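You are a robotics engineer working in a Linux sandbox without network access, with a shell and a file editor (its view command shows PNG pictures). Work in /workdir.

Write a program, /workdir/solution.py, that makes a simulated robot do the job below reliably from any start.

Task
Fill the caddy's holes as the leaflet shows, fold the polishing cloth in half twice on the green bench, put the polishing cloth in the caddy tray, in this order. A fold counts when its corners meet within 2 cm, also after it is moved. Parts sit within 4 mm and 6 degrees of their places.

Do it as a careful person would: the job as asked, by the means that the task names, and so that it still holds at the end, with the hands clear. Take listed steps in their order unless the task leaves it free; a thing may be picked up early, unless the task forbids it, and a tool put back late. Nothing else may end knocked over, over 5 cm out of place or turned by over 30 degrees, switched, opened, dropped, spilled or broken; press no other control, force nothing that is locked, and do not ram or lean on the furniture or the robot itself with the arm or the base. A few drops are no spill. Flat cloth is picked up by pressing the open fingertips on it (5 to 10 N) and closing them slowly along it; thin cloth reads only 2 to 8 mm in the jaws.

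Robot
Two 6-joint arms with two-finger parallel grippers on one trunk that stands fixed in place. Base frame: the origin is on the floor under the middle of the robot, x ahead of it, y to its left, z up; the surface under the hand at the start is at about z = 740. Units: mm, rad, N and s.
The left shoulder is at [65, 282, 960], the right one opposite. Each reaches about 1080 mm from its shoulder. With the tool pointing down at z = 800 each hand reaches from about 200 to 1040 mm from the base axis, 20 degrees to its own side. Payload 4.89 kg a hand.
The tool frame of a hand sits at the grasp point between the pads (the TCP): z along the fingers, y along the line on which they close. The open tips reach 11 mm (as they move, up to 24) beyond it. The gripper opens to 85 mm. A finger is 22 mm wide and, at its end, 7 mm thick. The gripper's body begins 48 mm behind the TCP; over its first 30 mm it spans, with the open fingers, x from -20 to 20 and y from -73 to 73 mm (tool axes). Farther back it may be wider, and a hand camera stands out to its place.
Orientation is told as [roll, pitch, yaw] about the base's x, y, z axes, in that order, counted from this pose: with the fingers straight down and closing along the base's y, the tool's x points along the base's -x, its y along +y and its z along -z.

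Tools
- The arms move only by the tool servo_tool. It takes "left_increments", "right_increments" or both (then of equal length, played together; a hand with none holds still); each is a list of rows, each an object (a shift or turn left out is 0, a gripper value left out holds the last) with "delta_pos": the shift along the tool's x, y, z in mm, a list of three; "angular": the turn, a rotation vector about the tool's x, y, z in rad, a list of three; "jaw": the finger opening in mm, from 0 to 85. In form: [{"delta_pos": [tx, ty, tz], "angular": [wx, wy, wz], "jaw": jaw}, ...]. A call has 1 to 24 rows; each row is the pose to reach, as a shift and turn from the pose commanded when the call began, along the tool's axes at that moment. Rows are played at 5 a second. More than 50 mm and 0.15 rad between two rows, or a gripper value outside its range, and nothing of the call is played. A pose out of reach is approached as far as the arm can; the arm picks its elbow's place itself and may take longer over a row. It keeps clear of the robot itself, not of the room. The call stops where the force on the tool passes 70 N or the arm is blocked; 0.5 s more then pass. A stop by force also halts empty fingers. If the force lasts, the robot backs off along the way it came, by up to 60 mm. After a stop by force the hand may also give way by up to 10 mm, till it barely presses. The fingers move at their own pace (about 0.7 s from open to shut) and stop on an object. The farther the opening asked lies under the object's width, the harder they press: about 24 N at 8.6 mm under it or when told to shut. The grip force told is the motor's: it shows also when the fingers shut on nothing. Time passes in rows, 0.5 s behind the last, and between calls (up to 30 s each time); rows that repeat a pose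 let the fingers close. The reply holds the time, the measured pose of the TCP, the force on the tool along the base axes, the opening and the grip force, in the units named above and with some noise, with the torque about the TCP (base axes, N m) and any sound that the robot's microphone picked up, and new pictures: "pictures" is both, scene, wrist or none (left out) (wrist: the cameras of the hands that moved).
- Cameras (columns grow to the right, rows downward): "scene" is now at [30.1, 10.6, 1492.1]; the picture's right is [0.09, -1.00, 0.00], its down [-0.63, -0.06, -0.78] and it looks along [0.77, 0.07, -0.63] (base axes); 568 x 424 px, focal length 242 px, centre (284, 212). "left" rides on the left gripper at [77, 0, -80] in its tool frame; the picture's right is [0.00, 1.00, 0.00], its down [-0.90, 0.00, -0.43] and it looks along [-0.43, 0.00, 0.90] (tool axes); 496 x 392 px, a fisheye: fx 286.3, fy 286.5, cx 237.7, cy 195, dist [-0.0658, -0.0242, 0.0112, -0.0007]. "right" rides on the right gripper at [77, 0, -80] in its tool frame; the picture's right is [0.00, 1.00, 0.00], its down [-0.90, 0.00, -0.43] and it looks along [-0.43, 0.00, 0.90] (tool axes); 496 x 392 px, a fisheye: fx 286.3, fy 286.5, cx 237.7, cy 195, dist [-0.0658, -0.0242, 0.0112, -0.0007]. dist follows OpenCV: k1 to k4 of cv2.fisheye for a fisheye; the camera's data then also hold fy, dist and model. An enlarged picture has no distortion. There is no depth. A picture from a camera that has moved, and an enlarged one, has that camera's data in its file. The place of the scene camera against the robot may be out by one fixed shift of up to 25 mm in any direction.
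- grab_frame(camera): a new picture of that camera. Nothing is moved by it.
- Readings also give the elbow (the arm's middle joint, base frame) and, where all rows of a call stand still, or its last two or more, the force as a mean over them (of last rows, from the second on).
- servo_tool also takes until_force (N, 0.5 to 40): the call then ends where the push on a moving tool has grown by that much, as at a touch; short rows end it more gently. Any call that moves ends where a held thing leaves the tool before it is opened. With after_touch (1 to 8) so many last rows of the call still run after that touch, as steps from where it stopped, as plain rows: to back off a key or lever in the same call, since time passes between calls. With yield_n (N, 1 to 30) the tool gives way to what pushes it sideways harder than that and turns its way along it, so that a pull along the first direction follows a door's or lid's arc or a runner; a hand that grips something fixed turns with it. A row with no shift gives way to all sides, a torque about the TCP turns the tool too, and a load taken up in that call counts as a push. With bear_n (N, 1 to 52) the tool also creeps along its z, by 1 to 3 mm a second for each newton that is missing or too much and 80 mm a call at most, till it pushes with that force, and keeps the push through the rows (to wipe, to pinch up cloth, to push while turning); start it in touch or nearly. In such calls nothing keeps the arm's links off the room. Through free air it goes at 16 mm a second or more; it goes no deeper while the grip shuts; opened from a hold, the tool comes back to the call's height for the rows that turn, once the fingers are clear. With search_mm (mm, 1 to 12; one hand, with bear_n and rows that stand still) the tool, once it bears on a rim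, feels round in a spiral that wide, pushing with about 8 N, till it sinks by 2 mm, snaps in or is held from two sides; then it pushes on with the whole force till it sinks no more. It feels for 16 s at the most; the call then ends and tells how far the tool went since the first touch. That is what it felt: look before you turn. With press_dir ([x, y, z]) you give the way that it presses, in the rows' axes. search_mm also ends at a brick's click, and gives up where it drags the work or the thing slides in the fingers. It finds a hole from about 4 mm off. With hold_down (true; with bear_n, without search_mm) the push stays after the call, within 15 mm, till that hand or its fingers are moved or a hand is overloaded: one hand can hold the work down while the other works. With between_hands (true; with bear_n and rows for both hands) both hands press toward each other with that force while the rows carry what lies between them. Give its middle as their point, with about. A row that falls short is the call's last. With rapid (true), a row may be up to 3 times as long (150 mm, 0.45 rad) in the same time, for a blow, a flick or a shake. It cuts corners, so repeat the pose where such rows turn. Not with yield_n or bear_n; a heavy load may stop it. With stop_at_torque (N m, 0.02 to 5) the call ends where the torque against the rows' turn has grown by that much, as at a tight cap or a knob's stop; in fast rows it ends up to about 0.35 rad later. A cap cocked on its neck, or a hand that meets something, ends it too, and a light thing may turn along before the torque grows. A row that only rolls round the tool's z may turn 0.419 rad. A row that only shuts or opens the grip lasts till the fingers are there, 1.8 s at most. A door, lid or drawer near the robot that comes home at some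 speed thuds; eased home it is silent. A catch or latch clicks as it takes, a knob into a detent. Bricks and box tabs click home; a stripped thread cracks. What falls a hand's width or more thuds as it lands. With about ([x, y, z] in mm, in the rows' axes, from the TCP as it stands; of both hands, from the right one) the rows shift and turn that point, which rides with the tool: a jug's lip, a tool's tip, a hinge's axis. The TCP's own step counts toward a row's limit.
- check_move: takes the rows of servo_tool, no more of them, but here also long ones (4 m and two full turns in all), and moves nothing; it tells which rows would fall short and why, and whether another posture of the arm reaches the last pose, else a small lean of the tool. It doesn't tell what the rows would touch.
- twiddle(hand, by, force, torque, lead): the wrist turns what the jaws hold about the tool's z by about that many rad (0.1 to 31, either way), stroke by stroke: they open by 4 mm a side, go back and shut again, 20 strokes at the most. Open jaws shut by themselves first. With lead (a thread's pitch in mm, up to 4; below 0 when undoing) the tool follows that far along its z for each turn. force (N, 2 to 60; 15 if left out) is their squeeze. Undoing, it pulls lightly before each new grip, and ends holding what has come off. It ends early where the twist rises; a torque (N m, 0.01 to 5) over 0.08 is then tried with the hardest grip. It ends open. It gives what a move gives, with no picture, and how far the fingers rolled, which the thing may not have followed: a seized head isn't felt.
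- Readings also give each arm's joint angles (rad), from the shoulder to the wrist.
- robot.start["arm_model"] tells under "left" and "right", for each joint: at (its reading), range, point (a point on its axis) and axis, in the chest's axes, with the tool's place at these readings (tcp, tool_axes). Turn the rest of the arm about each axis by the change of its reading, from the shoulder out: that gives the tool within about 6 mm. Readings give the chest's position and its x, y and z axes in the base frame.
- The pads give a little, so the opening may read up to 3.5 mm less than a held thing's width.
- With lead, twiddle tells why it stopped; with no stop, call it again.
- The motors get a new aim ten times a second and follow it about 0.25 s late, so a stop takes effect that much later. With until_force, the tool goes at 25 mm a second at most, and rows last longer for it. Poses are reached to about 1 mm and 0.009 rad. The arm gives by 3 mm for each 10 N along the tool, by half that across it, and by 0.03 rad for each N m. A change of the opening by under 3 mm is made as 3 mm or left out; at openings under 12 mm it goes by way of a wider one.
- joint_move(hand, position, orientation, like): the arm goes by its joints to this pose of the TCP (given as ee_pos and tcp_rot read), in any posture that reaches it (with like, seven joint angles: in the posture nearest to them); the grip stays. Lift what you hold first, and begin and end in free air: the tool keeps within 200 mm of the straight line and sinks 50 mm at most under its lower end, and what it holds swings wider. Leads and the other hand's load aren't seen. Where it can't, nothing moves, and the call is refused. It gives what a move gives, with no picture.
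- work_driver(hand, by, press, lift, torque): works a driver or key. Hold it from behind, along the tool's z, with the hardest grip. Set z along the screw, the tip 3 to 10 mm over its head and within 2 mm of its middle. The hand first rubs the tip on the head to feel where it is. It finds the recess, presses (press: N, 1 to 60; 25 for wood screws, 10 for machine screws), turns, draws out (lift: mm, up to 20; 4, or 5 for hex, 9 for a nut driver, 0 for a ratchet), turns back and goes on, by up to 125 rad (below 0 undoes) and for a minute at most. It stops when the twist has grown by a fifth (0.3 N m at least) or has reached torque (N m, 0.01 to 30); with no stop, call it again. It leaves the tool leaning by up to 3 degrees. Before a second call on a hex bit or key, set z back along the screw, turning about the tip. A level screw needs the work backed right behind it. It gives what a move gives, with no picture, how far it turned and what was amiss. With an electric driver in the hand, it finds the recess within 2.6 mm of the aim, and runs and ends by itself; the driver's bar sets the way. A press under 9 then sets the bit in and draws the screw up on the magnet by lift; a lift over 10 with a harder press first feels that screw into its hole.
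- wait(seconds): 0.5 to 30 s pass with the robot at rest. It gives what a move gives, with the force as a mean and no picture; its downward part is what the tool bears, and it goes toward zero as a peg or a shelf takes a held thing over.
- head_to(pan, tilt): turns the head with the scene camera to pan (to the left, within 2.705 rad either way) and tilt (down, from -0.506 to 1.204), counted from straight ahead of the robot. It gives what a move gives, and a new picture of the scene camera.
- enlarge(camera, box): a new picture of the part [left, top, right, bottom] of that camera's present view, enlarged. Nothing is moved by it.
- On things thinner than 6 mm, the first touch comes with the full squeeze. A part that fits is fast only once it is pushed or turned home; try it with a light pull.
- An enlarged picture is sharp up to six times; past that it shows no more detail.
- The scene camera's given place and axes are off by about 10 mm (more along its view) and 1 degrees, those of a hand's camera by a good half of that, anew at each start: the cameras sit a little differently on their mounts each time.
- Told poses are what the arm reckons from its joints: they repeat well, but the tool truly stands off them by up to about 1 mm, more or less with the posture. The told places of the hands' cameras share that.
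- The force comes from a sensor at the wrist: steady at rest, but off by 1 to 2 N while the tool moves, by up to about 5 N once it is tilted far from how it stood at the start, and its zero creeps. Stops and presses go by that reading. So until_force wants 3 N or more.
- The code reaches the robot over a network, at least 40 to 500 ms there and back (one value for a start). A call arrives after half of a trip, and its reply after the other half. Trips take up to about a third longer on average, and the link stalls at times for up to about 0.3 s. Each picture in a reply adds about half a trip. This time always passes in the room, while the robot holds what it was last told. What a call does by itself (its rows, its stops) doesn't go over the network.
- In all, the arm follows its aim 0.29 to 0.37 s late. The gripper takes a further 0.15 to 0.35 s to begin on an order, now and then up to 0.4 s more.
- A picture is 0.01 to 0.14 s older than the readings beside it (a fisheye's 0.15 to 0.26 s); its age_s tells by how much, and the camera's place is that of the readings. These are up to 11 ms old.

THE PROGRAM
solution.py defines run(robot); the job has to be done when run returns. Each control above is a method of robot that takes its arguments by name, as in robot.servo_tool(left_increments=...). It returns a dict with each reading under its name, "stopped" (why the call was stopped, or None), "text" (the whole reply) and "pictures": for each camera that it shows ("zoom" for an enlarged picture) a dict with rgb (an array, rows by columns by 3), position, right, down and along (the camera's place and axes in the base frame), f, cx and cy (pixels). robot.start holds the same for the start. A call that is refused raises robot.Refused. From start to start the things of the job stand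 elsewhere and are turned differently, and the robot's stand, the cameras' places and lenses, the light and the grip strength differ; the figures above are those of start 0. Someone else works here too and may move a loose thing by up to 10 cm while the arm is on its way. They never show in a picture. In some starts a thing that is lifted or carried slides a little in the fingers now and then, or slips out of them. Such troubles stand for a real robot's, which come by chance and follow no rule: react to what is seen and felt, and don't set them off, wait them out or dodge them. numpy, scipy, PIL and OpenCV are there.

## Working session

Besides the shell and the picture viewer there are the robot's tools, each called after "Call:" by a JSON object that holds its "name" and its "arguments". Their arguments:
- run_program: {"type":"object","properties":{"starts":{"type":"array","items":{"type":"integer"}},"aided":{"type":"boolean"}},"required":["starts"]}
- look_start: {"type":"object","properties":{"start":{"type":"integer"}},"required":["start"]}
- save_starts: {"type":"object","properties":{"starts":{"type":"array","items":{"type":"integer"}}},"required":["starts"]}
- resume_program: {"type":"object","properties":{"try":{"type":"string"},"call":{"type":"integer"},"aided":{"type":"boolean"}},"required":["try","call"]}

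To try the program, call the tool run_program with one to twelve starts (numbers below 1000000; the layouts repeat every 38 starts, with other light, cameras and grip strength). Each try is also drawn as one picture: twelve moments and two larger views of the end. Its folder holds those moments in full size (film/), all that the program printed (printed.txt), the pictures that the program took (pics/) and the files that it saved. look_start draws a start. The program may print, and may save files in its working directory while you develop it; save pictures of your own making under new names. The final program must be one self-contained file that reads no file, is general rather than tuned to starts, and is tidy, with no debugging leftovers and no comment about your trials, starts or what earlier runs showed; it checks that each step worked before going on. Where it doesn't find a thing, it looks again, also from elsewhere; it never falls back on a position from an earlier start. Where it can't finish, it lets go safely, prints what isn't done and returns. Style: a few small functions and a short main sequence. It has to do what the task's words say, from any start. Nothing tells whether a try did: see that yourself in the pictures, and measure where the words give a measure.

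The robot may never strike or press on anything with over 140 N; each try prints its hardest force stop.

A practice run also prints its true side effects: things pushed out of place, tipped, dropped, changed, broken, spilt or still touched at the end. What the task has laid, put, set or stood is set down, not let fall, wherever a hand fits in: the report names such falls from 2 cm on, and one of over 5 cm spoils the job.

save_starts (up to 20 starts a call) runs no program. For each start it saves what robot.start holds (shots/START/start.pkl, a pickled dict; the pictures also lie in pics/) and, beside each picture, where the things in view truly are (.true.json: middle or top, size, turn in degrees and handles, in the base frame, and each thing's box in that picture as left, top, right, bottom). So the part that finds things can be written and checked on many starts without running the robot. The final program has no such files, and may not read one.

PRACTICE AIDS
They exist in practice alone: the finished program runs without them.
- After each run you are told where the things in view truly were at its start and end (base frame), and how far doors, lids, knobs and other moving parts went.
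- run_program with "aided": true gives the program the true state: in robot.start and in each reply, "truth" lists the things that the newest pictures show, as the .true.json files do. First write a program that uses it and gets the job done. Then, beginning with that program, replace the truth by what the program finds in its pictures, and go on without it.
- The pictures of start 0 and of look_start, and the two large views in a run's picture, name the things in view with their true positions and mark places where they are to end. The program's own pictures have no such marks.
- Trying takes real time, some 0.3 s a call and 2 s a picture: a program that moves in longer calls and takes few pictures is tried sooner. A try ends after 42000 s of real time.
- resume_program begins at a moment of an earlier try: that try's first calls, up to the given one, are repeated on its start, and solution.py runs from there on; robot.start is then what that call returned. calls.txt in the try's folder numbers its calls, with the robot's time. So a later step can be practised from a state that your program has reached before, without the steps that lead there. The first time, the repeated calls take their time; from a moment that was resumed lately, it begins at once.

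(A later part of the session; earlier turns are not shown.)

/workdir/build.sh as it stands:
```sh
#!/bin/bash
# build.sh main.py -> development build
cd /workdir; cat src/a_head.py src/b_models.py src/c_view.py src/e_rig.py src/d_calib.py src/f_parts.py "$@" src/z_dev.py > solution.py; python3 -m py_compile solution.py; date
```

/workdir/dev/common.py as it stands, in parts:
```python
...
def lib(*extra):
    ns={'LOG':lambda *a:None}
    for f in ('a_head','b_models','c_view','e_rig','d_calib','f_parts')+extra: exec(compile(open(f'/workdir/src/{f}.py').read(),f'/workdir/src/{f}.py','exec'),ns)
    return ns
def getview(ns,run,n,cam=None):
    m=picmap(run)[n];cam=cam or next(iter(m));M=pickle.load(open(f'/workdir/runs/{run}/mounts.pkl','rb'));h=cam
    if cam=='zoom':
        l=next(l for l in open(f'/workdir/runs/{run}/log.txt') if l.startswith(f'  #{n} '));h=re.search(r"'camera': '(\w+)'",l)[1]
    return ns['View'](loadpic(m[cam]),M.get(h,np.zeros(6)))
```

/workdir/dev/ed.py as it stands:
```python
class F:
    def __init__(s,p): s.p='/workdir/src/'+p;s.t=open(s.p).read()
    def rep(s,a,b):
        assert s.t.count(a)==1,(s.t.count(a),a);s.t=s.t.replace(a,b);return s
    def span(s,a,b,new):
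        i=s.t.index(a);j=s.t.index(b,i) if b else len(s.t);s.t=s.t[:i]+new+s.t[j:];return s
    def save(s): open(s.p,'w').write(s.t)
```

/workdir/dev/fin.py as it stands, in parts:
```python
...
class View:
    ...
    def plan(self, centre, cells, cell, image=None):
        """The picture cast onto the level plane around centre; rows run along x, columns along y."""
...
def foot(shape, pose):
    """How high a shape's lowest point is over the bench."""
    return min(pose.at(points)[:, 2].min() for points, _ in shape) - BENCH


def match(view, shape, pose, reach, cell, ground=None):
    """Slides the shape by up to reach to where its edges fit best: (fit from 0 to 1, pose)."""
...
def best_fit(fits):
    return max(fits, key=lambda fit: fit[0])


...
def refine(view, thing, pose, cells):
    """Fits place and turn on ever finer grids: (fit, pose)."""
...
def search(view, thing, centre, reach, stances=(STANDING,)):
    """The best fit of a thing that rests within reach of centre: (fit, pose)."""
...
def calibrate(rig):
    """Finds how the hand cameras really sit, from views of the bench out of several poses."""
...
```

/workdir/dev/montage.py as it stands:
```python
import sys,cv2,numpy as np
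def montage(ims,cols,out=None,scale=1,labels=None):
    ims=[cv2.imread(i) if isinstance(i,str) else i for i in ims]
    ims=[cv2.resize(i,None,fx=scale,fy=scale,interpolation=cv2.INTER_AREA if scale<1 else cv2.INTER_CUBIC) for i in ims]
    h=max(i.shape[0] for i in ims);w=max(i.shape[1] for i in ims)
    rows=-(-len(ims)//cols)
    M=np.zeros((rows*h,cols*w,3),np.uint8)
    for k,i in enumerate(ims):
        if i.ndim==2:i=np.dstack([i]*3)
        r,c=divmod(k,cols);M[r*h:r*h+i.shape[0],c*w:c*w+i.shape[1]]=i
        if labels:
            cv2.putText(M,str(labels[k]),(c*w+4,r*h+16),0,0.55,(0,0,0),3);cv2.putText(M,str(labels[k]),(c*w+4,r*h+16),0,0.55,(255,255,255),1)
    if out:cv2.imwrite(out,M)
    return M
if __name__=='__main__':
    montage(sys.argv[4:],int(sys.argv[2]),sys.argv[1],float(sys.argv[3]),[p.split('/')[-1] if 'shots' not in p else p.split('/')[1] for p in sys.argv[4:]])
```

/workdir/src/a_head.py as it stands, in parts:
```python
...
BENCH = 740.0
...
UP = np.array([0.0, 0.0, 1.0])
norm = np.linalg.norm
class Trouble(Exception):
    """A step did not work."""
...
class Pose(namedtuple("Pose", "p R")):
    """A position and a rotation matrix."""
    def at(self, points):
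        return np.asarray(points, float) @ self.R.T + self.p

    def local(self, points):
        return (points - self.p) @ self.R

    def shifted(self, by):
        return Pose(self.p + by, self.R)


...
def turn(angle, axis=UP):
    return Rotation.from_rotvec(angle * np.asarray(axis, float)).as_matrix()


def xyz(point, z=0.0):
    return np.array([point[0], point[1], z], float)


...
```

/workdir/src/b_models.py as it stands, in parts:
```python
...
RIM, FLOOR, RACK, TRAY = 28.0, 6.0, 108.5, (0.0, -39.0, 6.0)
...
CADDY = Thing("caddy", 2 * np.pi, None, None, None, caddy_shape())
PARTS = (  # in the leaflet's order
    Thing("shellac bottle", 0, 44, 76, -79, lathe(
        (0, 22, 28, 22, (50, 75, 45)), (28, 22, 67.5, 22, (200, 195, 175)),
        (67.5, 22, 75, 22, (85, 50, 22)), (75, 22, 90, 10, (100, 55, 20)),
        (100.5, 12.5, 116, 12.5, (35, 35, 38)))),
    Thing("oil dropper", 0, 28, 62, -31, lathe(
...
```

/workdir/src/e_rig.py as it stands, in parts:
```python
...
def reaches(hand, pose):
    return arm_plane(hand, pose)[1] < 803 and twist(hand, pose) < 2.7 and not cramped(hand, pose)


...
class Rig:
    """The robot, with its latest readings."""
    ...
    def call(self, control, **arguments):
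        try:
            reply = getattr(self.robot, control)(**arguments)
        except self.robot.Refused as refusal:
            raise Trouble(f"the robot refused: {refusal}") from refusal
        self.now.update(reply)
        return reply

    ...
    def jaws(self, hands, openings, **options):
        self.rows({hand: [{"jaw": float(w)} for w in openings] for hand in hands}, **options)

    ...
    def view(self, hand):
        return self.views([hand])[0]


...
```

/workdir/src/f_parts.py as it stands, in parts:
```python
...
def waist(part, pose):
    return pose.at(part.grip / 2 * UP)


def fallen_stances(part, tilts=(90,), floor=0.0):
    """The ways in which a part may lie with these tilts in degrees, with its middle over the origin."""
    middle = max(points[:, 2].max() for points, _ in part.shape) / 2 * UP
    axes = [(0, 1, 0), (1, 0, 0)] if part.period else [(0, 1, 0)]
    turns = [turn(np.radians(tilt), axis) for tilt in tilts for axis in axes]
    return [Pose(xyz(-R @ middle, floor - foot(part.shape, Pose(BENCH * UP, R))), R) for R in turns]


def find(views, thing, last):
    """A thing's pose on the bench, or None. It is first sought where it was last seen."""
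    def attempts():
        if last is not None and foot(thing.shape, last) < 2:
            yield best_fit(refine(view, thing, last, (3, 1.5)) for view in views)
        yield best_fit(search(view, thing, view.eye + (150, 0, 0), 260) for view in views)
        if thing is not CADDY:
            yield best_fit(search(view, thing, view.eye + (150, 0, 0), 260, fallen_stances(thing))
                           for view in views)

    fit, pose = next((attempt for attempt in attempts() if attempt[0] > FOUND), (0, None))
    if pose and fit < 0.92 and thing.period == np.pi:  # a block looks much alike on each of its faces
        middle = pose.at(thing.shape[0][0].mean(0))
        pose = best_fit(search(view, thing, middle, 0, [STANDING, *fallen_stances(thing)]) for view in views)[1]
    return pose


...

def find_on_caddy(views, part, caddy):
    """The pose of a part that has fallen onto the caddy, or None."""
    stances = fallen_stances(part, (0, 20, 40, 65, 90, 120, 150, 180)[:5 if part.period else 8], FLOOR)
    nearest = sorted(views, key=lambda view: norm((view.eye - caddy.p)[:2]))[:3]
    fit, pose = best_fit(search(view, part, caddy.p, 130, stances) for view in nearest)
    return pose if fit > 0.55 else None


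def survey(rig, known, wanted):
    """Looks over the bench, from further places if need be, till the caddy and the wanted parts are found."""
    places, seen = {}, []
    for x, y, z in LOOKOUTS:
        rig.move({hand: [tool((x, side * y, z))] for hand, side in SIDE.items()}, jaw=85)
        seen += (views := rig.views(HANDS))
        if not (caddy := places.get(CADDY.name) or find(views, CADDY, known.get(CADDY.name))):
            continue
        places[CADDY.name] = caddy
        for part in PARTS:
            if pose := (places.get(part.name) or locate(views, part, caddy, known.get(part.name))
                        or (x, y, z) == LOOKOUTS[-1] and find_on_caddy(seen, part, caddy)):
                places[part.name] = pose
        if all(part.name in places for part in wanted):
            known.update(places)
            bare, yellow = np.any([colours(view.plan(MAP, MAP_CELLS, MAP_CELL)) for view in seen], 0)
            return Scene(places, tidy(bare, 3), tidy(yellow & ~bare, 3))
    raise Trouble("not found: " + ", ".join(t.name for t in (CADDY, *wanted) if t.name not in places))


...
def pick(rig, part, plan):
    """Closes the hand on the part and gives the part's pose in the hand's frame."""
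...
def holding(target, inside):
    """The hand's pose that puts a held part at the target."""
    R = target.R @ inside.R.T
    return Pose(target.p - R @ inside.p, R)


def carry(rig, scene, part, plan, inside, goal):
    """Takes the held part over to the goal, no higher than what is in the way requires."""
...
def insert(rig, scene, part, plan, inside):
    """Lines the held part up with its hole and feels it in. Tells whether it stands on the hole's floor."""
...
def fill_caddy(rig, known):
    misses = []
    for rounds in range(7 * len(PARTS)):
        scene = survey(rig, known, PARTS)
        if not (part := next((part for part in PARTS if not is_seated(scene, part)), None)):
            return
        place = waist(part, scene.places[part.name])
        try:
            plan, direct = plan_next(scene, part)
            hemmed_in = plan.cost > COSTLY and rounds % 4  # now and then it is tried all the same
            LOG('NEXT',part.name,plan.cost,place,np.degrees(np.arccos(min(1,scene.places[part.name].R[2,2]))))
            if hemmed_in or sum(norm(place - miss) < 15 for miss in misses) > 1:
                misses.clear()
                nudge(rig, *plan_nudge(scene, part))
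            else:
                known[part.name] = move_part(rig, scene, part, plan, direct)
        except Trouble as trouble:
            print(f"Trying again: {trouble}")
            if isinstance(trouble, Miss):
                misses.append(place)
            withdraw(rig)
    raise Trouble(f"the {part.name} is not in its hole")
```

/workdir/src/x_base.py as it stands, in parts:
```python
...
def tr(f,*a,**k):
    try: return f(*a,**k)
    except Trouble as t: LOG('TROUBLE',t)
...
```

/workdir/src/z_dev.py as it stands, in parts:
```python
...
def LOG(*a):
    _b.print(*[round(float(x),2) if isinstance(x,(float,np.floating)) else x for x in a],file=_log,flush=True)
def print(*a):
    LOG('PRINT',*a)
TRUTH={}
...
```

```bash
cd /workdir; for r in runs/119_* runs/120_*; do echo $r; grep -E 'NEXT|NUDGE|PRINT|TRUE (oil|cork|polishing caddy)|until_force.: 3|CRASH' $r/log.txt | cut -c1-150 | head -40; done
```

```text
runs/119_start162
      TRUE polishing caddy [743.0, -98.0, 754.0] 136.0 0
      TRUE oil dropper [689.0, -197.0, 797.0] 33.0 0
      TRUE cork block [857.0, 162.0, 762.0] -63.0 0
NEXT cork block 7.73 [856.3 162.4 761.5] 0.0
      TRUE cork block [856.0, 163.0, 763.0] -63.0 0
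      TRUE cork block [857.0, 163.0, 842.0] -63.0 0
      TRUE cork block [606.0, -119.0, 804.0] -44.0 0
      TRUE cork block [606.0, -119.0, 805.0] -44.0 0
      TRUE cork block [608.0, -117.0, 798.0] -44.0 0
      TRUE cork block [608.0, -118.0, 797.0] -45.0 0
      TRUE cork block [607.0, -118.0, 791.0] -45.0 0
      TRUE cork block [608.0, -119.0, 768.0] -45.0 0
runs/120_start157
      TRUE polishing caddy [782.0, -483.0, 754.0] -61.0 0
      TRUE oil dropper [740.0, -407.0, 761.0] -70.0 91
      TRUE cork block [738.0, 207.0, 762.0] 136.0 0
      TRUE oil dropper [741.0, -406.0, 760.0] 118.0 90
NEXT oil dropper 48.49 [ 750.4 -392.1  783.2] 120.0
PRINT Trying again: the oil dropper is not where it was
NEXT oil dropper 128.75 [ 757.7 -399.5  760. ] 90.0
NUDGE right [ 756.1 -393.8  798. ] [ 764.1 -422.7  798. ] -1.0
  #29 servo t=324.2/249 R24 [755.9 -393.8 797.1] [  0   0 -74] F[-0.8 0.7 1.1] w0.0 g10 {'until_force': 3} stopped in row 24 (right hand): touch
      TRUE oil dropper [743.0, -421.0, 760.0] -64.0 90
      TRUE oil dropper [742.0, -420.0, 760.0] -64.0 90
NEXT oil dropper 45.3 [ 750.3 -405.2  783.2] 120.0
      TRUE oil dropper [742.0, -419.0, 760.0] -66.0 90
      TRUE oil dropper [742.0, -419.0, 850.0] -66.0 90
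      TRUE oil dropper [611.0, -185.0, 754.0] -90.0 90
PRINT Trying again: the oil dropper has slipped from the jaws
      TRUE oil dropper [611.0, -189.0, 754.0] -90.0 90
NEXT oil dropper 24.74 [ 630.1 -189.1  754. ] 90.0
      TRUE oil dropper [611.0, -188.0, 754.0] -90.0 90
      TRUE oil dropper [611.0, -188.0, 834.0] -90.0 90
      TRUE oil dropper [611.0, 225.0, 804.0] -116.0 0
      TRUE oil dropper [610.0, 225.0, 791.0] -116.0 0
NEXT oil dropper 0.88 [609.4 224.5 771. ] 0.0
      TRUE oil dropper [610.0, 225.0, 931.0] -116.0 0
      TRUE oil dropper [864.0, -403.0, 833.0] 159.0 0
      TRUE oil dropper [863.0, -403.0, 834.0] 159.0 0
      TRUE oil dropper [861.0, -403.0, 824.0] 159.0 1
      TRUE oil dropper [861.0, -403.0, 824.0] 159.0 0
      TRUE oil dropper [862.0, -403.0, 797.0] 159.0 0
      TRUE oil dropper [862.0, -403.0, 797.0] 160.0 0
NEXT beeswax jar 3.75 [ 754.5 -114.9  765. ] 0.0
NEXT cork block 0.83 [737.2 207.1 761.5] 0.0
      TRUE cork block [738.0, 207.0, 763.0] 136.0 0
      TRUE cork block [738.0, 207.0, 813.0] 136.0 0
      TRUE cork block [613.0, -187.0, 762.0] 135.0 0
PRINT Trying again: stopped in row 14 (left hand): the held thing left the tool; the commanded pose is now the measured one
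NEXT cork block 9.01 [ 612.5 -187.5  761.5] 0.0
      TRUE cork block [612.0, -187.0, 763.0] 135.0 0
      TRUE cork block [612.0, -187.0, 902.0] 135.0 0
      TRUE cork block [919.0, -504.0, 805.0] 119.0 0
```

Call:
{"name": "resume_program", "arguments": {"try": "116_start162", "call": 84, "aided": true}}

```text
start 162: the program ran to its end; ended at 321 s after 26 calls; force stops 0; side effects: none; picture: runs/121_start162/film.png
truly, at the start (base frame, mm): polishing caddy middle [743.0, -98.0, 754.0], turned 136.0 degrees; shellac bottle middle [869.0, 162.0, 798.0], turned -70.0 degrees; oil dropper middle [849.0, 419.0, 791.0], turned 77.0 degrees; beeswax jar middle [802.0, 243.0, 767.0], turned -69.0 degrees; cork block middle [954.0, 270.0, 762.0], turned -70.0 degrees; polishing cloth middle [639.0, 262.0, 756.0], its own corners [[622.0, 374.0, 741.0], [683.0, 271.0, 741.0], [604.0, 145.0, 741.0], [646.0, 177.0, 767.0]], 22% lying open; green bench top [878.0, 30.0, 740.0], turned -90.0 degrees; caddy tray top [770.0, -70.0, 746.0], turned 136.0 degrees
truly, at the end (base frame, mm): polishing caddy middle [743.0, -98.0, 754.0], turned 135.0 degrees; shellac bottle middle [723.0, -231.0, 804.0], turned -85.0 degrees; oil dropper middle [688.0, -196.0, 797.0], turned 32.0 degrees; beeswax jar middle [650.0, -158.0, 773.0], turned -99.0 degrees; cork block middle [608.0, -115.0, 768.0], turned -46.0 degrees; polishing cloth middle [639.0, 262.0, 756.0], its own corners [[622.0, 374.0, 741.0], [683.0, 271.0, 741.0], [604.0, 145.0, 741.0], [646.0, 177.0, 767.0]], 22% lying open; green bench top [878.0, 30.0, 740.0], turned -90.0 degrees; caddy tray top [771.0, -71.0, 746.0], turned 135.0 degrees
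real 99
```

```bash
cd /workdir; for r in runs/121_*; do echo $r; grep -E 'NEXT|NUDGE|PRINT|TRUE (oil|cork|polishing caddy)|until_force.: 3|CRASH' $r/log.txt | cut -c1-150 | head -40; done; cat dev/common.py; cat runs/116_start157/pics/064_right.json | head -c 600
```

```text
runs/121_start162
      TRUE polishing caddy [743.0, -98.0, 754.0] 136.0 0
      TRUE oil dropper [689.0, -197.0, 797.0] 33.0 0
      TRUE cork block [815.0, 118.0, 762.0] -61.0 0
NEXT cork block 13.4 [813.7 117.2 761.5] 0.0
      TRUE cork block [815.0, 117.0, 763.0] -61.0 0
      TRUE cork block [814.0, 117.0, 842.0] -61.0 0
      TRUE cork block [606.0, -119.0, 803.0] -44.0 0
      TRUE cork block [606.0, -118.0, 804.0] -44.0 0
      TRUE cork block [609.0, -117.0, 798.0] -44.0 0
      TRUE cork block [608.0, -117.0, 797.0] -44.0 0
      TRUE cork block [608.0, -118.0, 790.0] -44.0 0
      TRUE polishing caddy [743.0, -98.0, 754.0] 135.0 0
      TRUE oil dropper [688.0, -196.0, 797.0] 32.0 0
      TRUE cork block [608.0, -115.0, 769.0] -46.0 0
      TRUE cork block [608.0, -115.0, 768.0] -46.0 0
import json,pickle,sys,glob,os
import numpy as np,cv2
sys.path.insert(0,'/workdir/dev')
from montage import montage
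np.set_printoptions(precision=2,suppress=True,linewidth=200)
def truth(s):
    T={}
    for c in ['scene','left','right']:
        for t in json.load(open(f'/workdir/shots/{s}/pics/000_{c}.true.json'))['things']: T[t['name']]=t
    return T
def start(s): return pickle.load(open(f'/workdir/shots/{s}/start.pkl','rb'))
def loadpic(p):
    p=p.rsplit('.',1)[0]
    d=json.load(open(p+'.json'))
    d={k:(np.array(v) if isinstance(v,list) else v) for k,v in d.items()}
    d['rgb']=cv2.imread(p+'.png')[...,::-1].copy()
    return d
def project(pic,P):
    d=np.asarray(P,float)-pic['position']
    x,y,z=d@pic['right'],d@pic['down'],d@pic['along']
    if pic.get('model')=='fisheye':
        r=np.hypot(x,y)+1e-9;t=np.arctan2(r,z);k=pic['dist']
        s=t*(1+k[0]*t**2+k[1]*t**4+k[2]*t**6+k[3]*t**8)/r
    else: s=1/np.maximum(z,1e-6)
    return np.stack([pic['cx']+pic['f']*x*s,pic['cy']+pic.get('fy',pic['f'])*y*s],-1)
def ortho(pic,c,half,z,res=1):
    g=np.arange(half,-half,-res)
    X,Y=np.meshgrid(c[0]+g,c[1]+g,indexing='ij')
    uv=project(pic,np.stack([X,Y,np.full_like(X,z)],-1)).astype(np.float32)
    return cv2.remap(pic['rgb'],uv[...,0],uv[...,1],cv2.INTER_CUBIC)
import re
def picmap(run):
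    "call number -> {camera: path}"
    run=run if run.startswith('/') else '/workdir/runs/'+run
    calls=[int(re.match(r'\s*#(\d+)',l)[1]) for l in open(run+'/log.txt') if l.startswith('  #') and ("'pictures'" in l or re.match(r'\s*#\d+ (enlar|grab_|head_)',l))]
    G={}
    for f in sorted(glob.glob(run+'/pics/*.png'),key=lambda f:int(os.path.basename(f).split('_')[0])):
        n,c=os.path.basename(f)[:-4].split('_',1)
        G.setdefault(int(n),{})[c]=f
    return dict(zip(calls,list(G.values())[-len(calls):]))
def lib(*extra):
    ns={'LOG':lambda *a:None}
    for f in ('a_head','b_models','c_view','e_rig','d_calib','f_parts')+extra: exec(compile(open(f'/workdir/src/{f}.py').read(),f'/workdir/src/{f}.py','exec'),ns)
    return ns
def getview(ns,run,n,cam=None):
    m=picmap(run)[n];cam=cam or next(iter(m));M=pickle.load(open(f'/workdir/runs/{run}/mounts.pkl','rb'));h=cam
    if cam=='zoom':
        l=next(l for l in open(f'/workdir/runs/{run}/log.txt') if l.startswith(f'  #{n} '));h=re.search(r"'camera': '(\w+)'",l)[1]
    return ns['View'](loadpic(m[cam]),M.get(h,np.zeros(6)))
{"position": [644.0, -219.9, 1281.3], "right": [-0.0022, 1.0, 0.0003], "down": [0.9033, 0.0017, 0.429], "along": [0.429, 0.0012, -0.9033], "f": 286.3, "cx": 237.7, "cy": 195.0, "fy": 286.5, "dist": [-0.0658, -0.0242, 0.0112, -0.0007], "model": "fisheye", "age_s": 0.17}
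```

```bash
cd /workdir/dev; cat > t_tilt.py <<'E'
from common import *
ns=lib('g_cloth');globals().update(ns)
import time
run='116_start157'
views=[getview(ns,run,n,c) for n in (47,49,51,53) for c in ('left','right')]
caddy=Pose(np.array([782,-483,740.]),turn(np.radians(-61)))
print(refine(views[1],CADDY,caddy,(3,1.5)));caddy=refine(views[1],CADDY,caddy,(3,1.5))[1]
part=PARTS[1]
nearest = sorted(views, key=lambda view: norm((view.eye - caddy.p)[:2]))[:3]
for tilt in (0,20,40,65,90,120,150):
    st=fallen_stances(part,(tilt,),FLOOR);t=time.time()
    R=[search(v,part,caddy.p,130,st) for v in nearest]
    print(tilt,[(round(f,2),waist(part,p).round()) for f,p in R],round(time.time()-t))
    f,p=best_fit(R);print('   cross',[round(match(v,part.shape,p,2,1.5)[0],2) for v in nearest])
E
python3 t_tilt.py
```

```text
(0.8239051699638367, Pose(p=array([ 781.57, -483.11,  740.  ]), R=array([[ 0.48,  0.88,  0.  ],
       [-0.88,  0.48,  0.  ],
       [ 0.  ,  0.  ,  1.  ]])))
0 [(0.28, array([ 708., -419.,  777.])), (0.34, array([ 847., -439.,  777.])), (0.32, array([ 832., -348.,  777.]))] 0
   cross [0.11, 0.34, 0.02]
20 [(0.54, array([ 722., -414.,  780.])), (0.49, array([ 716., -405.,  780.])), (0.39, array([ 836., -361.,  780.]))] 4
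   cross [0.54, 0.12, 0.11]
40 [(0.66, array([ 736., -408.,  779.])), (0.7, array([ 734., -402.,  779.])), (0.56, array([ 739., -395.,  779.]))] 4
   cross [0.18, 0.69, 0.06]
65 [(0.73, array([ 751., -401.,  772.])), (0.77, array([ 751., -397.,  772.])), (0.66, array([ 755., -392.,  772.]))] 4
   cross [0.23, 0.77, 0.42]
90 [(0.79, array([ 758., -398.,  760.])), (0.82, array([ 758., -399.,  760.])), (0.75, array([ 759., -399.,  760.]))] 5
   cross [0.78, 0.82, 0.74]
120 [(0.78, array([ 754., -399.,  783.])), (0.81, array([ 750., -392.,  783.])), (0.68, array([ 748., -387.,  783.]))] 5
   cross [0.39, 0.81, 0.58]
150 [(0.66, array([ 741., -405.,  808.])), (0.68, array([ 735., -388.,  808.])), (0.52, array([ 740., -371.,  808.]))] 4
   cross [-0.03, 0.68, 0.11]
```

```bash
cd /workdir; python3 - <<'E'
import sys;sys.path.insert(0,'dev')
from ed import F
F('f_parts.py').span('def find_on_caddy(','def survey(','''def find_on_caddy(views, part, caddy):
    """The pose of a part that has fallen onto the caddy, or None. Only several views together tell its tilt."""
    views = sorted(views, key=lambda view: norm((view.eye - caddy.p)[:2]))[:3]
    rests = [(tilt, FLOOR) for tilt in (0, 20, 40, 65, 90, 120, 150, 180)[:5 if part.period else 8]]
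    fits = [search(view, part, caddy.p, 130, fallen_stances(part, *rest))
            for view in views for rest in rests + [(0, RIM), (90, RIM)]]
    return max((pose for fit, pose in fits if fit > 0.55), default=None,
               key=lambda pose: sum(match(view, part.shape, pose, 2, 1.5)[0] for view in views))


''').span('def fallen_stances(','def find(','''def fallen_stances(part, tilt=90, floor=0.0):
    """The ways in which a part may lie with this tilt in degrees, with its middle over the origin."""
    middle = max(points[:, 2].max() for points, _ in part.shape) / 2 * UP
    turns = [turn(np.radians(tilt), axis) for axis in [(0, 1, 0), (1, 0, 0)][:2 if part.period else 1]]
    return [Pose(xyz(-R @ middle, floor - foot(part.shape, Pose(BENCH * UP, R))), R) for R in turns]


''').save()
E
cat > src/x15.py <<'E'
_move_part=move_part;_dropped=set()
def move_part(rig,scene,part,plan,direct):
    if part.name in _dropped or not direct: return _move_part(rig,scene,part,plan,direct)
    _dropped.add(part.name)
    rng=np.random.default_rng(int(abs(plan.source.p[0]*7+plan.source.p[1]*13)))
    caddy=scene.places[CADDY.name];inside=pick(rig,part,plan)
    tall=np.vstack([[[0,0,0]]]+[scene.places[p.name].p for p in PARTS if p is not part])
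    for _ in range(200):
        q=np.array([rng.uniform(-130,130),rng.uniform(-170,170),0])
        d=min(abs(abs(q[0])-106),abs(q[1]+147),abs(q[1]-68),abs(q[1]-150))
        goal=Pose(caddy.at(q)+52*UP,plan.source.R@turn(rng.uniform(-.6,.6),(0,1,0) if not part.period else UP))
        if d<22 and norm((tall-goal.p)[:,:2],axis=1).min()>80 and reaches(plan.hand,holding(goal,inside).shifted(40*UP)) and goal.p[0]>620: break
    LOG('DROPAT',part.name,q)
    carry(rig,scene,part,plan,inside,goal)
    rig.jaws([plan.hand],[min(plan.grasp.width+16,85)]*4);rig.call('wait',seconds=2)
    t=TRUTH[part.name];LOG('DROPPED',part.name,caddy.local(np.array(t['centre'])),t.get('tilt'))
    raise Trouble('test drop')
def run(robot):
    rig=Rig(robot);calibrate(rig);tr(fill_caddy,rig,{})
E
sed -i 's/range(7 \* len(PARTS))/range(8 * len(PARTS))/' src/f_parts.py
./build.sh src/g_cloth.py src/x_base.py src/x15.py
```

```text
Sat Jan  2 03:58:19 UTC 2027
```

Call:
{"name": "run_program", "arguments": {"starts": [5,6,7,13], "aided": true}}

```text
start 5: the program ran to its end; ended at 966 s after 326 calls; force stops 0; side effects: none; picture: runs/122_start5/film.png
truly, at the start (base frame, mm): polishing caddy middle [782.0, -483.0, 754.0], turned -61.0 degrees; shellac bottle middle [905.0, -194.0, 798.0], turned -20.0 degrees; oil dropper middle [737.0, -242.0, 791.0], turned -24.0 degrees; beeswax jar middle [755.0, -114.0, 767.0], turned -158.0 degrees; cork block middle [738.0, 207.0, 762.0], turned 136.0 degrees; polishing cloth middle [664.0, 19.0, 754.0], its own corners [[636.0, 133.0, 741.0], [706.0, 52.0, 741.0], [642.0, -95.0, 741.0], [620.0, -77.0, 741.0]], 29% lying open; green bench top [878.0, -120.0, 740.0], turned -90.0 degrees; caddy tray top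 [748.0, -502.0, 746.0], turned -61.0 degrees
truly, at the end (base frame, mm): polishing caddy middle [780.0, -486.0, 754.0], turned -62.0 degrees; shellac bottle middle [838.0, -363.0, 804.0], turned -41.0 degrees; oil dropper middle [860.0, -408.0, 797.0], turned -146.0 degrees; beeswax jar middle [886.0, -455.0, 773.0], turned -133.0 degrees; cork block middle [915.0, -507.0, 768.0], turned -62.0 degrees; polishing cloth middle [664.0, 19.0, 754.0], its own corners [[636.0, 133.0, 741.0], [706.0, 52.0, 741.0], [642.0, -95.0, 741.0], [620.0, -77.0, 741.0]], 29% lying open; green bench top [878.0, -120.0, 740.0], turned -90.0 degrees; caddy tray top [746.0, -504.0, 746.0], turned -62.0 degrees
real 1065

start 6: the program ran to its end; ended at 2360 s after 467 calls; force stops 0; side effects: none; picture: runs/122_start6/film.png
truly, at the start (base frame, mm): polishing caddy middle [736.0, -304.0, 754.0], turned -68.0 degrees; shellac bottle middle [687.0, 294.0, 798.0], turned 48.0 degrees; oil dropper middle [812.0, -75.0, 791.0], turned 28.0 degrees; beeswax jar middle [905.0, 169.0, 767.0], turned -59.0 degrees; cork block middle [791.0, 4.0, 762.0], turned -143.0 degrees; polishing cloth middle [615.0, 138.0, 759.0], its own corners [[590.0, 236.0, 741.0], [662.0, 181.0, 744.0], [576.0, 34.0, 741.0], [648.0, 73.0, 758.0]], 20% lying open; green bench top [878.0, -120.0, 740.0], turned -90.0 degrees; caddy tray top [699.0, -318.0, 746.0], turned -68.0 degrees
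truly, at the end (base frame, mm): polishing caddy middle [703.0, -348.0, 754.0], turned -71.0 degrees; shellac bottle middle [781.0, -237.0, 804.0], turned 127.0 degrees; oil dropper middle [796.0, -283.0, 797.0], turned 45.0 degrees; beeswax jar middle [813.0, -338.0, 773.0], turned 10.0 degrees; cork block middle [832.0, -393.0, 768.0], turned 110.0 degrees; polishing cloth middle [615.0, 138.0, 759.0], its own corners [[590.0, 236.0, 741.0], [662.0, 181.0, 744.0], [576.0, 34.0, 741.0], [648.0, 73.0, 758.0]], 20% lying open; green bench top [878.0, -120.0, 740.0], turned -90.0 degrees; caddy tray top [666.0, -361.0, 746.0], turned -71.0 degrees
real 3348

start 7: the program ran to its end; ended at 961 s after 331 calls; force stops 0; side effects: none; picture: runs/122_start7/film.png
truly, at the start (base frame, mm): polishing caddy middle [759.0, -244.0, 754.0], turned -88.0 degrees; shellac bottle middle [819.0, 472.0, 798.0], turned 89.0 degrees; oil dropper middle [811.0, -82.0, 791.0], turned -52.0 degrees; beeswax jar middle [752.0, 273.0, 767.0], turned 167.0 degrees; cork block middle [826.0, 194.0, 762.0], turned -76.0 degrees; polishing cloth middle [643.0, 232.0, 759.0], its own corners [[590.0, 311.0, 741.0], [674.0, 248.0, 743.0], [598.0, 126.0, 741.0], [687.0, 162.0, 767.0]], 17% lying open; green bench top [878.0, 30.0, 740.0], turned -90.0 degrees; caddy tray top [720.0, -246.0, 746.0], turned -88.0 degrees
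truly, at the end (base frame, mm): polishing caddy middle [759.0, -246.0, 754.0], turned -88.0 degrees; shellac bottle middle [865.0, -162.0, 804.0], turned 137.0 degrees; oil dropper middle [866.0, -211.0, 797.0], turned -148.0 degrees; beeswax jar middle [867.0, -265.0, 773.0], turned -114.0 degrees; cork block middle [869.0, -324.0, 768.0], turned 92.0 degrees; polishing cloth middle [643.0, 232.0, 759.0], its own corners [[590.0, 311.0, 741.0], [674.0, 248.0, 743.0], [598.0, 126.0, 741.0], [687.0, 162.0, 767.0]], 17% lying open; green bench top [878.0, 30.0, 740.0], turned -90.0 degrees; caddy tray top [720.0, -247.0, 746.0], turned -88.0 degrees
real 975

start 13: the program ran to its end; ended at 844 s after 292 calls; force stops 0; side effects: none; picture: runs/122_start13/film.png
truly, at the start (base frame, mm): polishing caddy middle [748.0, -189.0, 754.0], turned 132.0 degrees; shellac bottle middle [877.0, 179.0, 798.0], turned 40.0 degrees; oil dropper middle [965.0, 218.0, 791.0], turned 133.0 degrees; beeswax jar middle [703.0, 410.0, 767.0], turned 91.0 degrees; cork block middle [895.0, 268.0, 762.0], turned -11.0 degrees; polishing cloth middle [619.0, 186.0, 755.0], its own corners [[584.0, 304.0, 741.0], [661.0, 225.0, 742.0], [622.0, 45.0, 741.0], [608.0, 105.0, 762.0]], 24% lying open; green bench top [878.0, -20.0, 740.0], turned -90.0 degrees; caddy tray top [777.0, -163.0, 746.0], turned 132.0 degrees
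truly, at the end (base frame, mm): polishing caddy middle [745.0, -187.0, 754.0], turned 133.0 degrees; shellac bottle middle [720.0, -319.0, 804.0], turned 79.0 degrees; oil dropper middle [686.0, -283.0, 797.0], turned 161.0 degrees; beeswax jar middle [649.0, -242.0, 773.0], turned 58.0 degrees; cork block middle [610.0, -199.0, 768.0], turned 132.0 degrees; polishing cloth middle [619.0, 186.0, 755.0], its own corners [[584.0, 304.0, 741.0], [661.0, 225.0, 742.0], [622.0, 45.0, 741.0], [608.0, 105.0, 762.0]], 24% lying open; green bench top [878.0, -20.0, 740.0], turned -90.0 degrees; caddy tray top [774.0, -160.0, 746.0], turned 133.0 degrees
real 937
```

```bash
cd /workdir; cat > dev/drops.sh <<'E'
for r in runs/$1_*; do echo $r; grep -E 'NEXT|NUDGE|PRINT|DROPPED|TROUBLE|CRASH|Error|^plan' $r/log.txt | grep -v 'test drop' | sed -E 's/([0-9]{2,})\.[0-9]*/\1/g; s/ +/ /g; s/Trying again: //; s/^plan \w+ \w+ (\w+) \w+\.?\w* (\w+) (\S+).*/  plan \1 \2 \3/' | cut -c1-100 | awk '/^  plan/{printf "%s",$0;next}{printf "\n%s",$0}'; echo; done
E
bash dev/drops.sh 122
```

```text
runs/122_start13

NEXT shellac bottle 0.04 [876 178 778 ] 0.0  plan False left 0.0
NEXT shellac bottle 0.01 [740 69 778 ] 0.0
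DROPPED shellac bottle [13 -0.9 28 ] 90
NEXT shellac bottle 16 [ 725 -161 768 ] 90  plan False right 11
NEXT shellac bottle 0.01 [738 69 778 ] 0.0  plan True right 0.0
NEXT oil dropper 5.06 [965 218 771 ] 0.0
DROPPED oil dropper [ 79 -74 20 ] 90
NEXT oil dropper 92 [763 -67 760 ] 90
NUDGE left [759 -62 798 ] [778 -86 798 ] -1.0
NEXT oil dropper 39 [772 -78 760 ] 90  plan False right 23
PRINT the hand met something on its way down to the oil dropper
NEXT oil dropper 37 [771 -78 760 ] 90  plan False right 23
NEXT oil dropper 0.67 [739 69 771 ] 0.0  plan True right 0.0
NEXT beeswax jar 3.75 [703 409 765 ] 0.0
PRINT stopped in row 5 (left hand): the held thing left the tool; the commanded pose is now the meas
NEXT beeswax jar 3.74 [723 308 765 ] 0.0  plan True left 0.0
NEXT cork block 5.98 [894 266 761] 0.0
DROPPED cork block [129 33 41 ] 37
NEXT cork block 11 [ 629 -111 761] 0.0  plan True right 0.0
PRINT the cork block is not where it was
NEXT cork block 12 [ 629 -110 761] 0.0  plan True right 0.0
PRINT the cork block is not where it was
NEXT cork block 12 [ 629 -110 761] 0.0
NUDGE left [ 672 -162 802 ] [ 637 -120 802 ] -1.0
NEXT cork block 12 [611 -72 775 ] 90  plan False right 8.75
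NEXT cork block 6.37 [740 71 761] 0.0  plan True left 0.0
runs/122_start5

NEXT shellac bottle 0.03 [ 903 -194 778 ] 0.0
DROPPED shellac bottle [-282 110 22 ] 90
NEXT shellac bottle 32 [ 761 -174 762 ] 90  plan False right 22
NEXT shellac bottle 16 [622 239 762 ] 90  plan False left 8.75
NEXT shellac bottle 0.03 [800 -5.2 778 ] 0.0  plan True right 0.0
NEXT oil dropper 0.88 [ 687 -175 771 ] 0.0
DROPPED oil dropper [-71 -28 20 ] 90
NEXT oil dropper 75 [ 740 -425 760 ] 90
NUDGE right [ 739 -419 798 ] [ 744 -449 798 ] -1.0
NEXT oil dropper 30 [ 739 -442 760 ] 90  plan False right 23
NEXT oil dropper 0.88 [ 609 -186 771 ] 0.0  plan True right 0.0
NEXT beeswax jar 3.75 [ 754 -115 765 ] 0.0
DROPPED beeswax jar [178 119 28 ] 89
NEXT beeswax jar 35 [ 971 -579 768 ] 90  plan False right 34
NEXT beeswax jar 8.8 [ 606 -186 768 ] 90  plan False right 8.75
NEXT beeswax jar 3.76 [609 224 765 ] 0.0  plan True right 0.0
NEXT cork block 0.84 [736 206 761] 0.0  plan False left 0.0
NEXT cork block 9.05 [ 611 -186 761] 0.0
DROPPED cork block [-46 11 24 ] 90
NEXT cork block 21 [ 770 -436 764 ] 90  plan False right 19
NEXT cork block 7.27 [ 610 -185 761] 0.0  plan True right 0.0
NEXT cork block 7.28 [ 612 -187 761] 0.0  plan True right 0.0
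runs/122_start6

NEXT shellac bottle 5.01 [686 292 778 ] 0.0
DROPPED shellac bottle [ 192 -121 22 ] 90
NEXT shellac bottle 9.25 [ 686 -510 762 ] 90  plan False right 8.75
NEXT shellac bottle 0.01 [700 -60 778 ] 0.0  plan True right 0.0
NEXT oil dropper 3.17 [811 -74 771 ] 0.0
DROPPED oil dropper [24 26 20 ] 90
NEXT oil dropper 40 [ 778 -334 760 ] 90  plan False right 23
NEXT oil dropper 1.96 [699 -61 771 ] 0.0  plan True right 0.0
NEXT beeswax jar 0.04 [905 167 765 ] 0.0  plan False left 0.0
NEXT beeswax jar 4.06 [698 -60 765 ] 0.0
DROPPED beeswax jar [-45 -78 34 ] 89
NEXT beeswax jar 12 [ 646 -291 774 ] 90  plan False right 8.75
NEXT beeswax jar 4.06 [699 -61 765 ] 0.0  plan True right 0.0
NEXT cork block 8.53 [790 3.5 761] 0.0
DROPPED cork block [79 -3.8 43 ] 25
NEXT cork block 126 [ 841 -274 774 ] 40
NUDGE right [ 885 -217 802 ] [ 851 -261 802 ] -1.0
NEXT cork block 65 [ 829 -288 774 ] 40  plan False right 31
PRINT the cork block is not where it was
NEXT cork block 159 [ 830 -291 781 ] 90
NUDGE right [ 782 -298 802 ] [ 836 -290 802 ] -1.0
NEXT cork block 121 [ 888 -288 774 ] 40
NUDGE right [ 935 -346 802 ] [ 900 -303 802 ] -1.0
NEXT cork block 144 [ 866 -272 774 ] 40
NUDGE right [ 909 -216 802 ] [ 876 -259 802 ] -1.0
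NEXT cork block 255 [ 859 -290 786] 65  plan False right 23
PRINT the cork block is not where it was
NEXT cork block 129 [ 857 -282 774 ] 40
NUDGE right [ 899 -225 802 ] [ 867 -269 802 ] -1.0
NEXT cork block 122 [ 849 -294 774] 40
NUDGE right [ 900 -255 802 ] [ 856 -288 802 ] -1.0
NEXT cork block 118 [ 831 -309 774 ] 40
NUDGE right [ 882 -279 802 ] [ 835 -307 802 ] -1.0
NEXT cork block 16 [ 726 -421 786 ] 90  plan False right 11
PRINT the cork block is not in the jaws
NEXT cork block 16 [ 726 -421 786 ] 90  plan False right 11
PRINT the cork block is not in the jaws
NEXT cork block 16 [ 726 -422 786 ] 90
NUDGE right [ 772 -476 802 ] [ 736 -434 802 ] -1.0
NEXT cork block 42 [ 735 -391 764 ] 90  plan False right 22
PRINT the hand met something on its way down to the cork block
NEXT cork block 39 [ 735 -391 764 ] 90  plan False right 22
PRINT the hand met something on its way down to the cork block
NEXT cork block 39 [ 735 -390 764 ] 90
NUDGE right [ 799 -403 802 ] [ 745 -392 802 ] -1.0
NEXT cork block 23 [ 700 -383 764 ] 90  plan False right 11
NEXT cork block 8.55 [699 -60 761] 0.0  plan True right 0.0
runs/122_start7

NEXT shellac bottle 0.02 [819 470 778 ] 0.0  plan False left 0.0
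NEXT shellac bottle 0.05 [723 -25 778 ] 0.0
DROPPED shellac bottle [-79 -40 83 ] 8
NEXT shellac bottle 12 [ 717 -215 768 ] 90  plan False right 8.75
PRINT stopped in row 6 (right hand): the held thing left the tool; the commanded pose is now the mea
NEXT shellac bottle 12 [ 716 -196 768 ] 90  plan False right 8.75
NEXT shellac bottle 0.04 [726 -25 778 ] 0.0  plan True right 0.0
NEXT oil dropper 3.15 [813 -82 771 ] 0.0
DROPPED oil dropper [39 9.1 20 ] 90
NEXT oil dropper 23 [ 751 -293 760 ] 90  plan False right 23
NEXT oil dropper 26 [706 -25 754 ] 90  plan False right 23
NEXT oil dropper 19 [710 83 754 ] 90  plan False right 17
NEXT oil dropper 3.16 [717 -42 771 ] 0.0  plan True right 0.0
NEXT beeswax jar 11 [753 272 765 ] 0.0
DROPPED beeswax jar [175 44 28 ] 89
NEXT beeswax jar 11 [ 811 -419 768 ] 90  plan False right 8.75
NEXT beeswax jar 4.95 [727 -26 765 ] 0.0  plan True right 0.0
PRINT stopped in row 8 (right hand): the held thing left the tool; the commanded pose is now the mea
NEXT beeswax jar 4.95 [720 10 765 ] 0.0  plan True right 0.0
NEXT cork block 0.54 [827 192 761] 0.0  plan False left 0.0
NEXT cork block 10 [724 -25 761] 0.0
DROPPED cork block [170 -15 35 ] 90
NEXT cork block 11 [ 751 -416 775 ] 90  plan False right 8.75
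NEXT cork block 13 [731 -26 761] 0.0  plan True right 0.0
```

```bash
cd /workdir/dev; grep -n -E "DROPPED cork|pictures|NEXT cork" ../runs/122_start6/log.txt | sed -n '/DROPPED/,$p' | head -8 | cut -c1-60; cat > t_tilt.py <<'E'
from common import *
ns=lib('g_cloth');globals().update(ns)
import time
run='122_start6'
L=open(f'/workdir/runs/{run}/log.txt').read().split('DROPPED cork')[1].split('NEXT')[0]
ns_=[int(x) for x in re.findall(r"#(\d+) .*'pictures'",L)];print(ns_)
views=[getview(ns,run,n,c) for n in ns_ for c in ('left','right')]
caddy=Pose(np.array([736,-304,740.]),turn(np.radians(-68)))
caddy=refine(views[1],CADDY,caddy,(3,1.5))[1]
part=PARTS[3]
nearest = sorted(views, key=lambda view: norm((view.eye - caddy.p)[:2]))[:3]
cv2.imwrite('../view/a.png',np.hstack([v.plan(caddy.p+20*UP,230,0.9)[...,::-1] for v in nearest]))
for rest in [(0,6),(20,6),(40,6),(65,6),(90,6),(0,28),(90,28)]:
    st=fallen_stances(part,*rest)
    for v in nearest:
        f,p=search(v,part,caddy.p,130,st)
        print(rest,round(f,2),caddy.local(waist(part,p)).round(),[round(match(v,part.shape,p,2,1.5)[0],2) for v in nearest])
E
python3 t_tilt.py
```

```text
309:DROPPED cork block [79.8 -3.8 43. ] 25
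316:  #213 servo t=567.0/589 L1 [719.8 220.6 1201.4] [0 0 0]
318:  #215 servo t=584.9/615 L1 [800.2 149.9 1059.7] [0 0 0]
320:  #217 servo t=603.8/643 L1 [760.5 430.3 1099.4] [0 0 0]
322:  #219 servo t=622.5/669 L1 [598.9 160.9 1080.4] [0 0 0]
323:NEXT cork block 126.66 [ 841.8 -274.6  774. ] 40.0
340:  #225 servo t=672.8/761 L1 [718.7 219.8 1199.5] [0 0 0]
342:  #227 servo t=690.5/787 L1 [800.0 149.6 1060.1] [0 0 0]
[213, 215, 217, 219]
(0, 6) 0.43 [78. -1. 28.] [0.43, 0.39, 0.52]
(0, 6) 0.49 [74.  3. 28.] [0.26, 0.49, 0.45]
(0, 6) 0.56 [79. -2. 28.] [0.37, 0.36, 0.56]
(20, 6) 0.56 [ 13. 109.  32.] [0.56, 0.52, 0.46]
(20, 6) 0.57 [ 13. 105.  38.] [0.3, 0.57, 0.24]
(20, 6) 0.51 [-190.  -69.   32.] [0.01, -0.02, 0.51]
(40, 6) 0.57 [ 13. 109.  34.] [0.57, 0.52, 0.48]
(40, 6) 0.61 [ 14. 100.  45.] [0.36, 0.61, 0.31]
(40, 6) 0.54 [ 19. 110.  45.] [0.36, 0.37, 0.54]
(65, 6) 0.68 [ 23. 104.  47.] [0.68, 0.38, 0.42]
(65, 6) 0.57 [ 23. 103.  47.] [0.51, 0.57, 0.35]
(65, 6) 0.59 [ 20. 107.  31.] [0.37, 0.37, 0.59]
(90, 6) 0.59 [ 24. 106.  41.] [0.59, 0.35, 0.42]
(90, 6) 0.5 [79.  1. 24.] [0.25, 0.5, 0.29]
(90, 6) 0.52 [ 26. 117.  24.] [0.37, 0.19, 0.52]
(0, 28) 0.46 [72. -3. 50.] [0.47, 0.4, 0.44]
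(0, 28) 0.42 [78. -4. 50.] [0.25, 0.42, 0.37]
(0, 28) 0.54 [67.  1. 50.] [0.26, 0.12, 0.53]
(90, 28) 0.54 [ 29. 114.  46.] [0.54, 0.33, 0.33]
(90, 28) 0.51 [82. -7. 46.] [0.31, 0.51, 0.43]
(90, 28) 0.51 [57.  6. 63.] [0.13, 0.04, 0.51]
```

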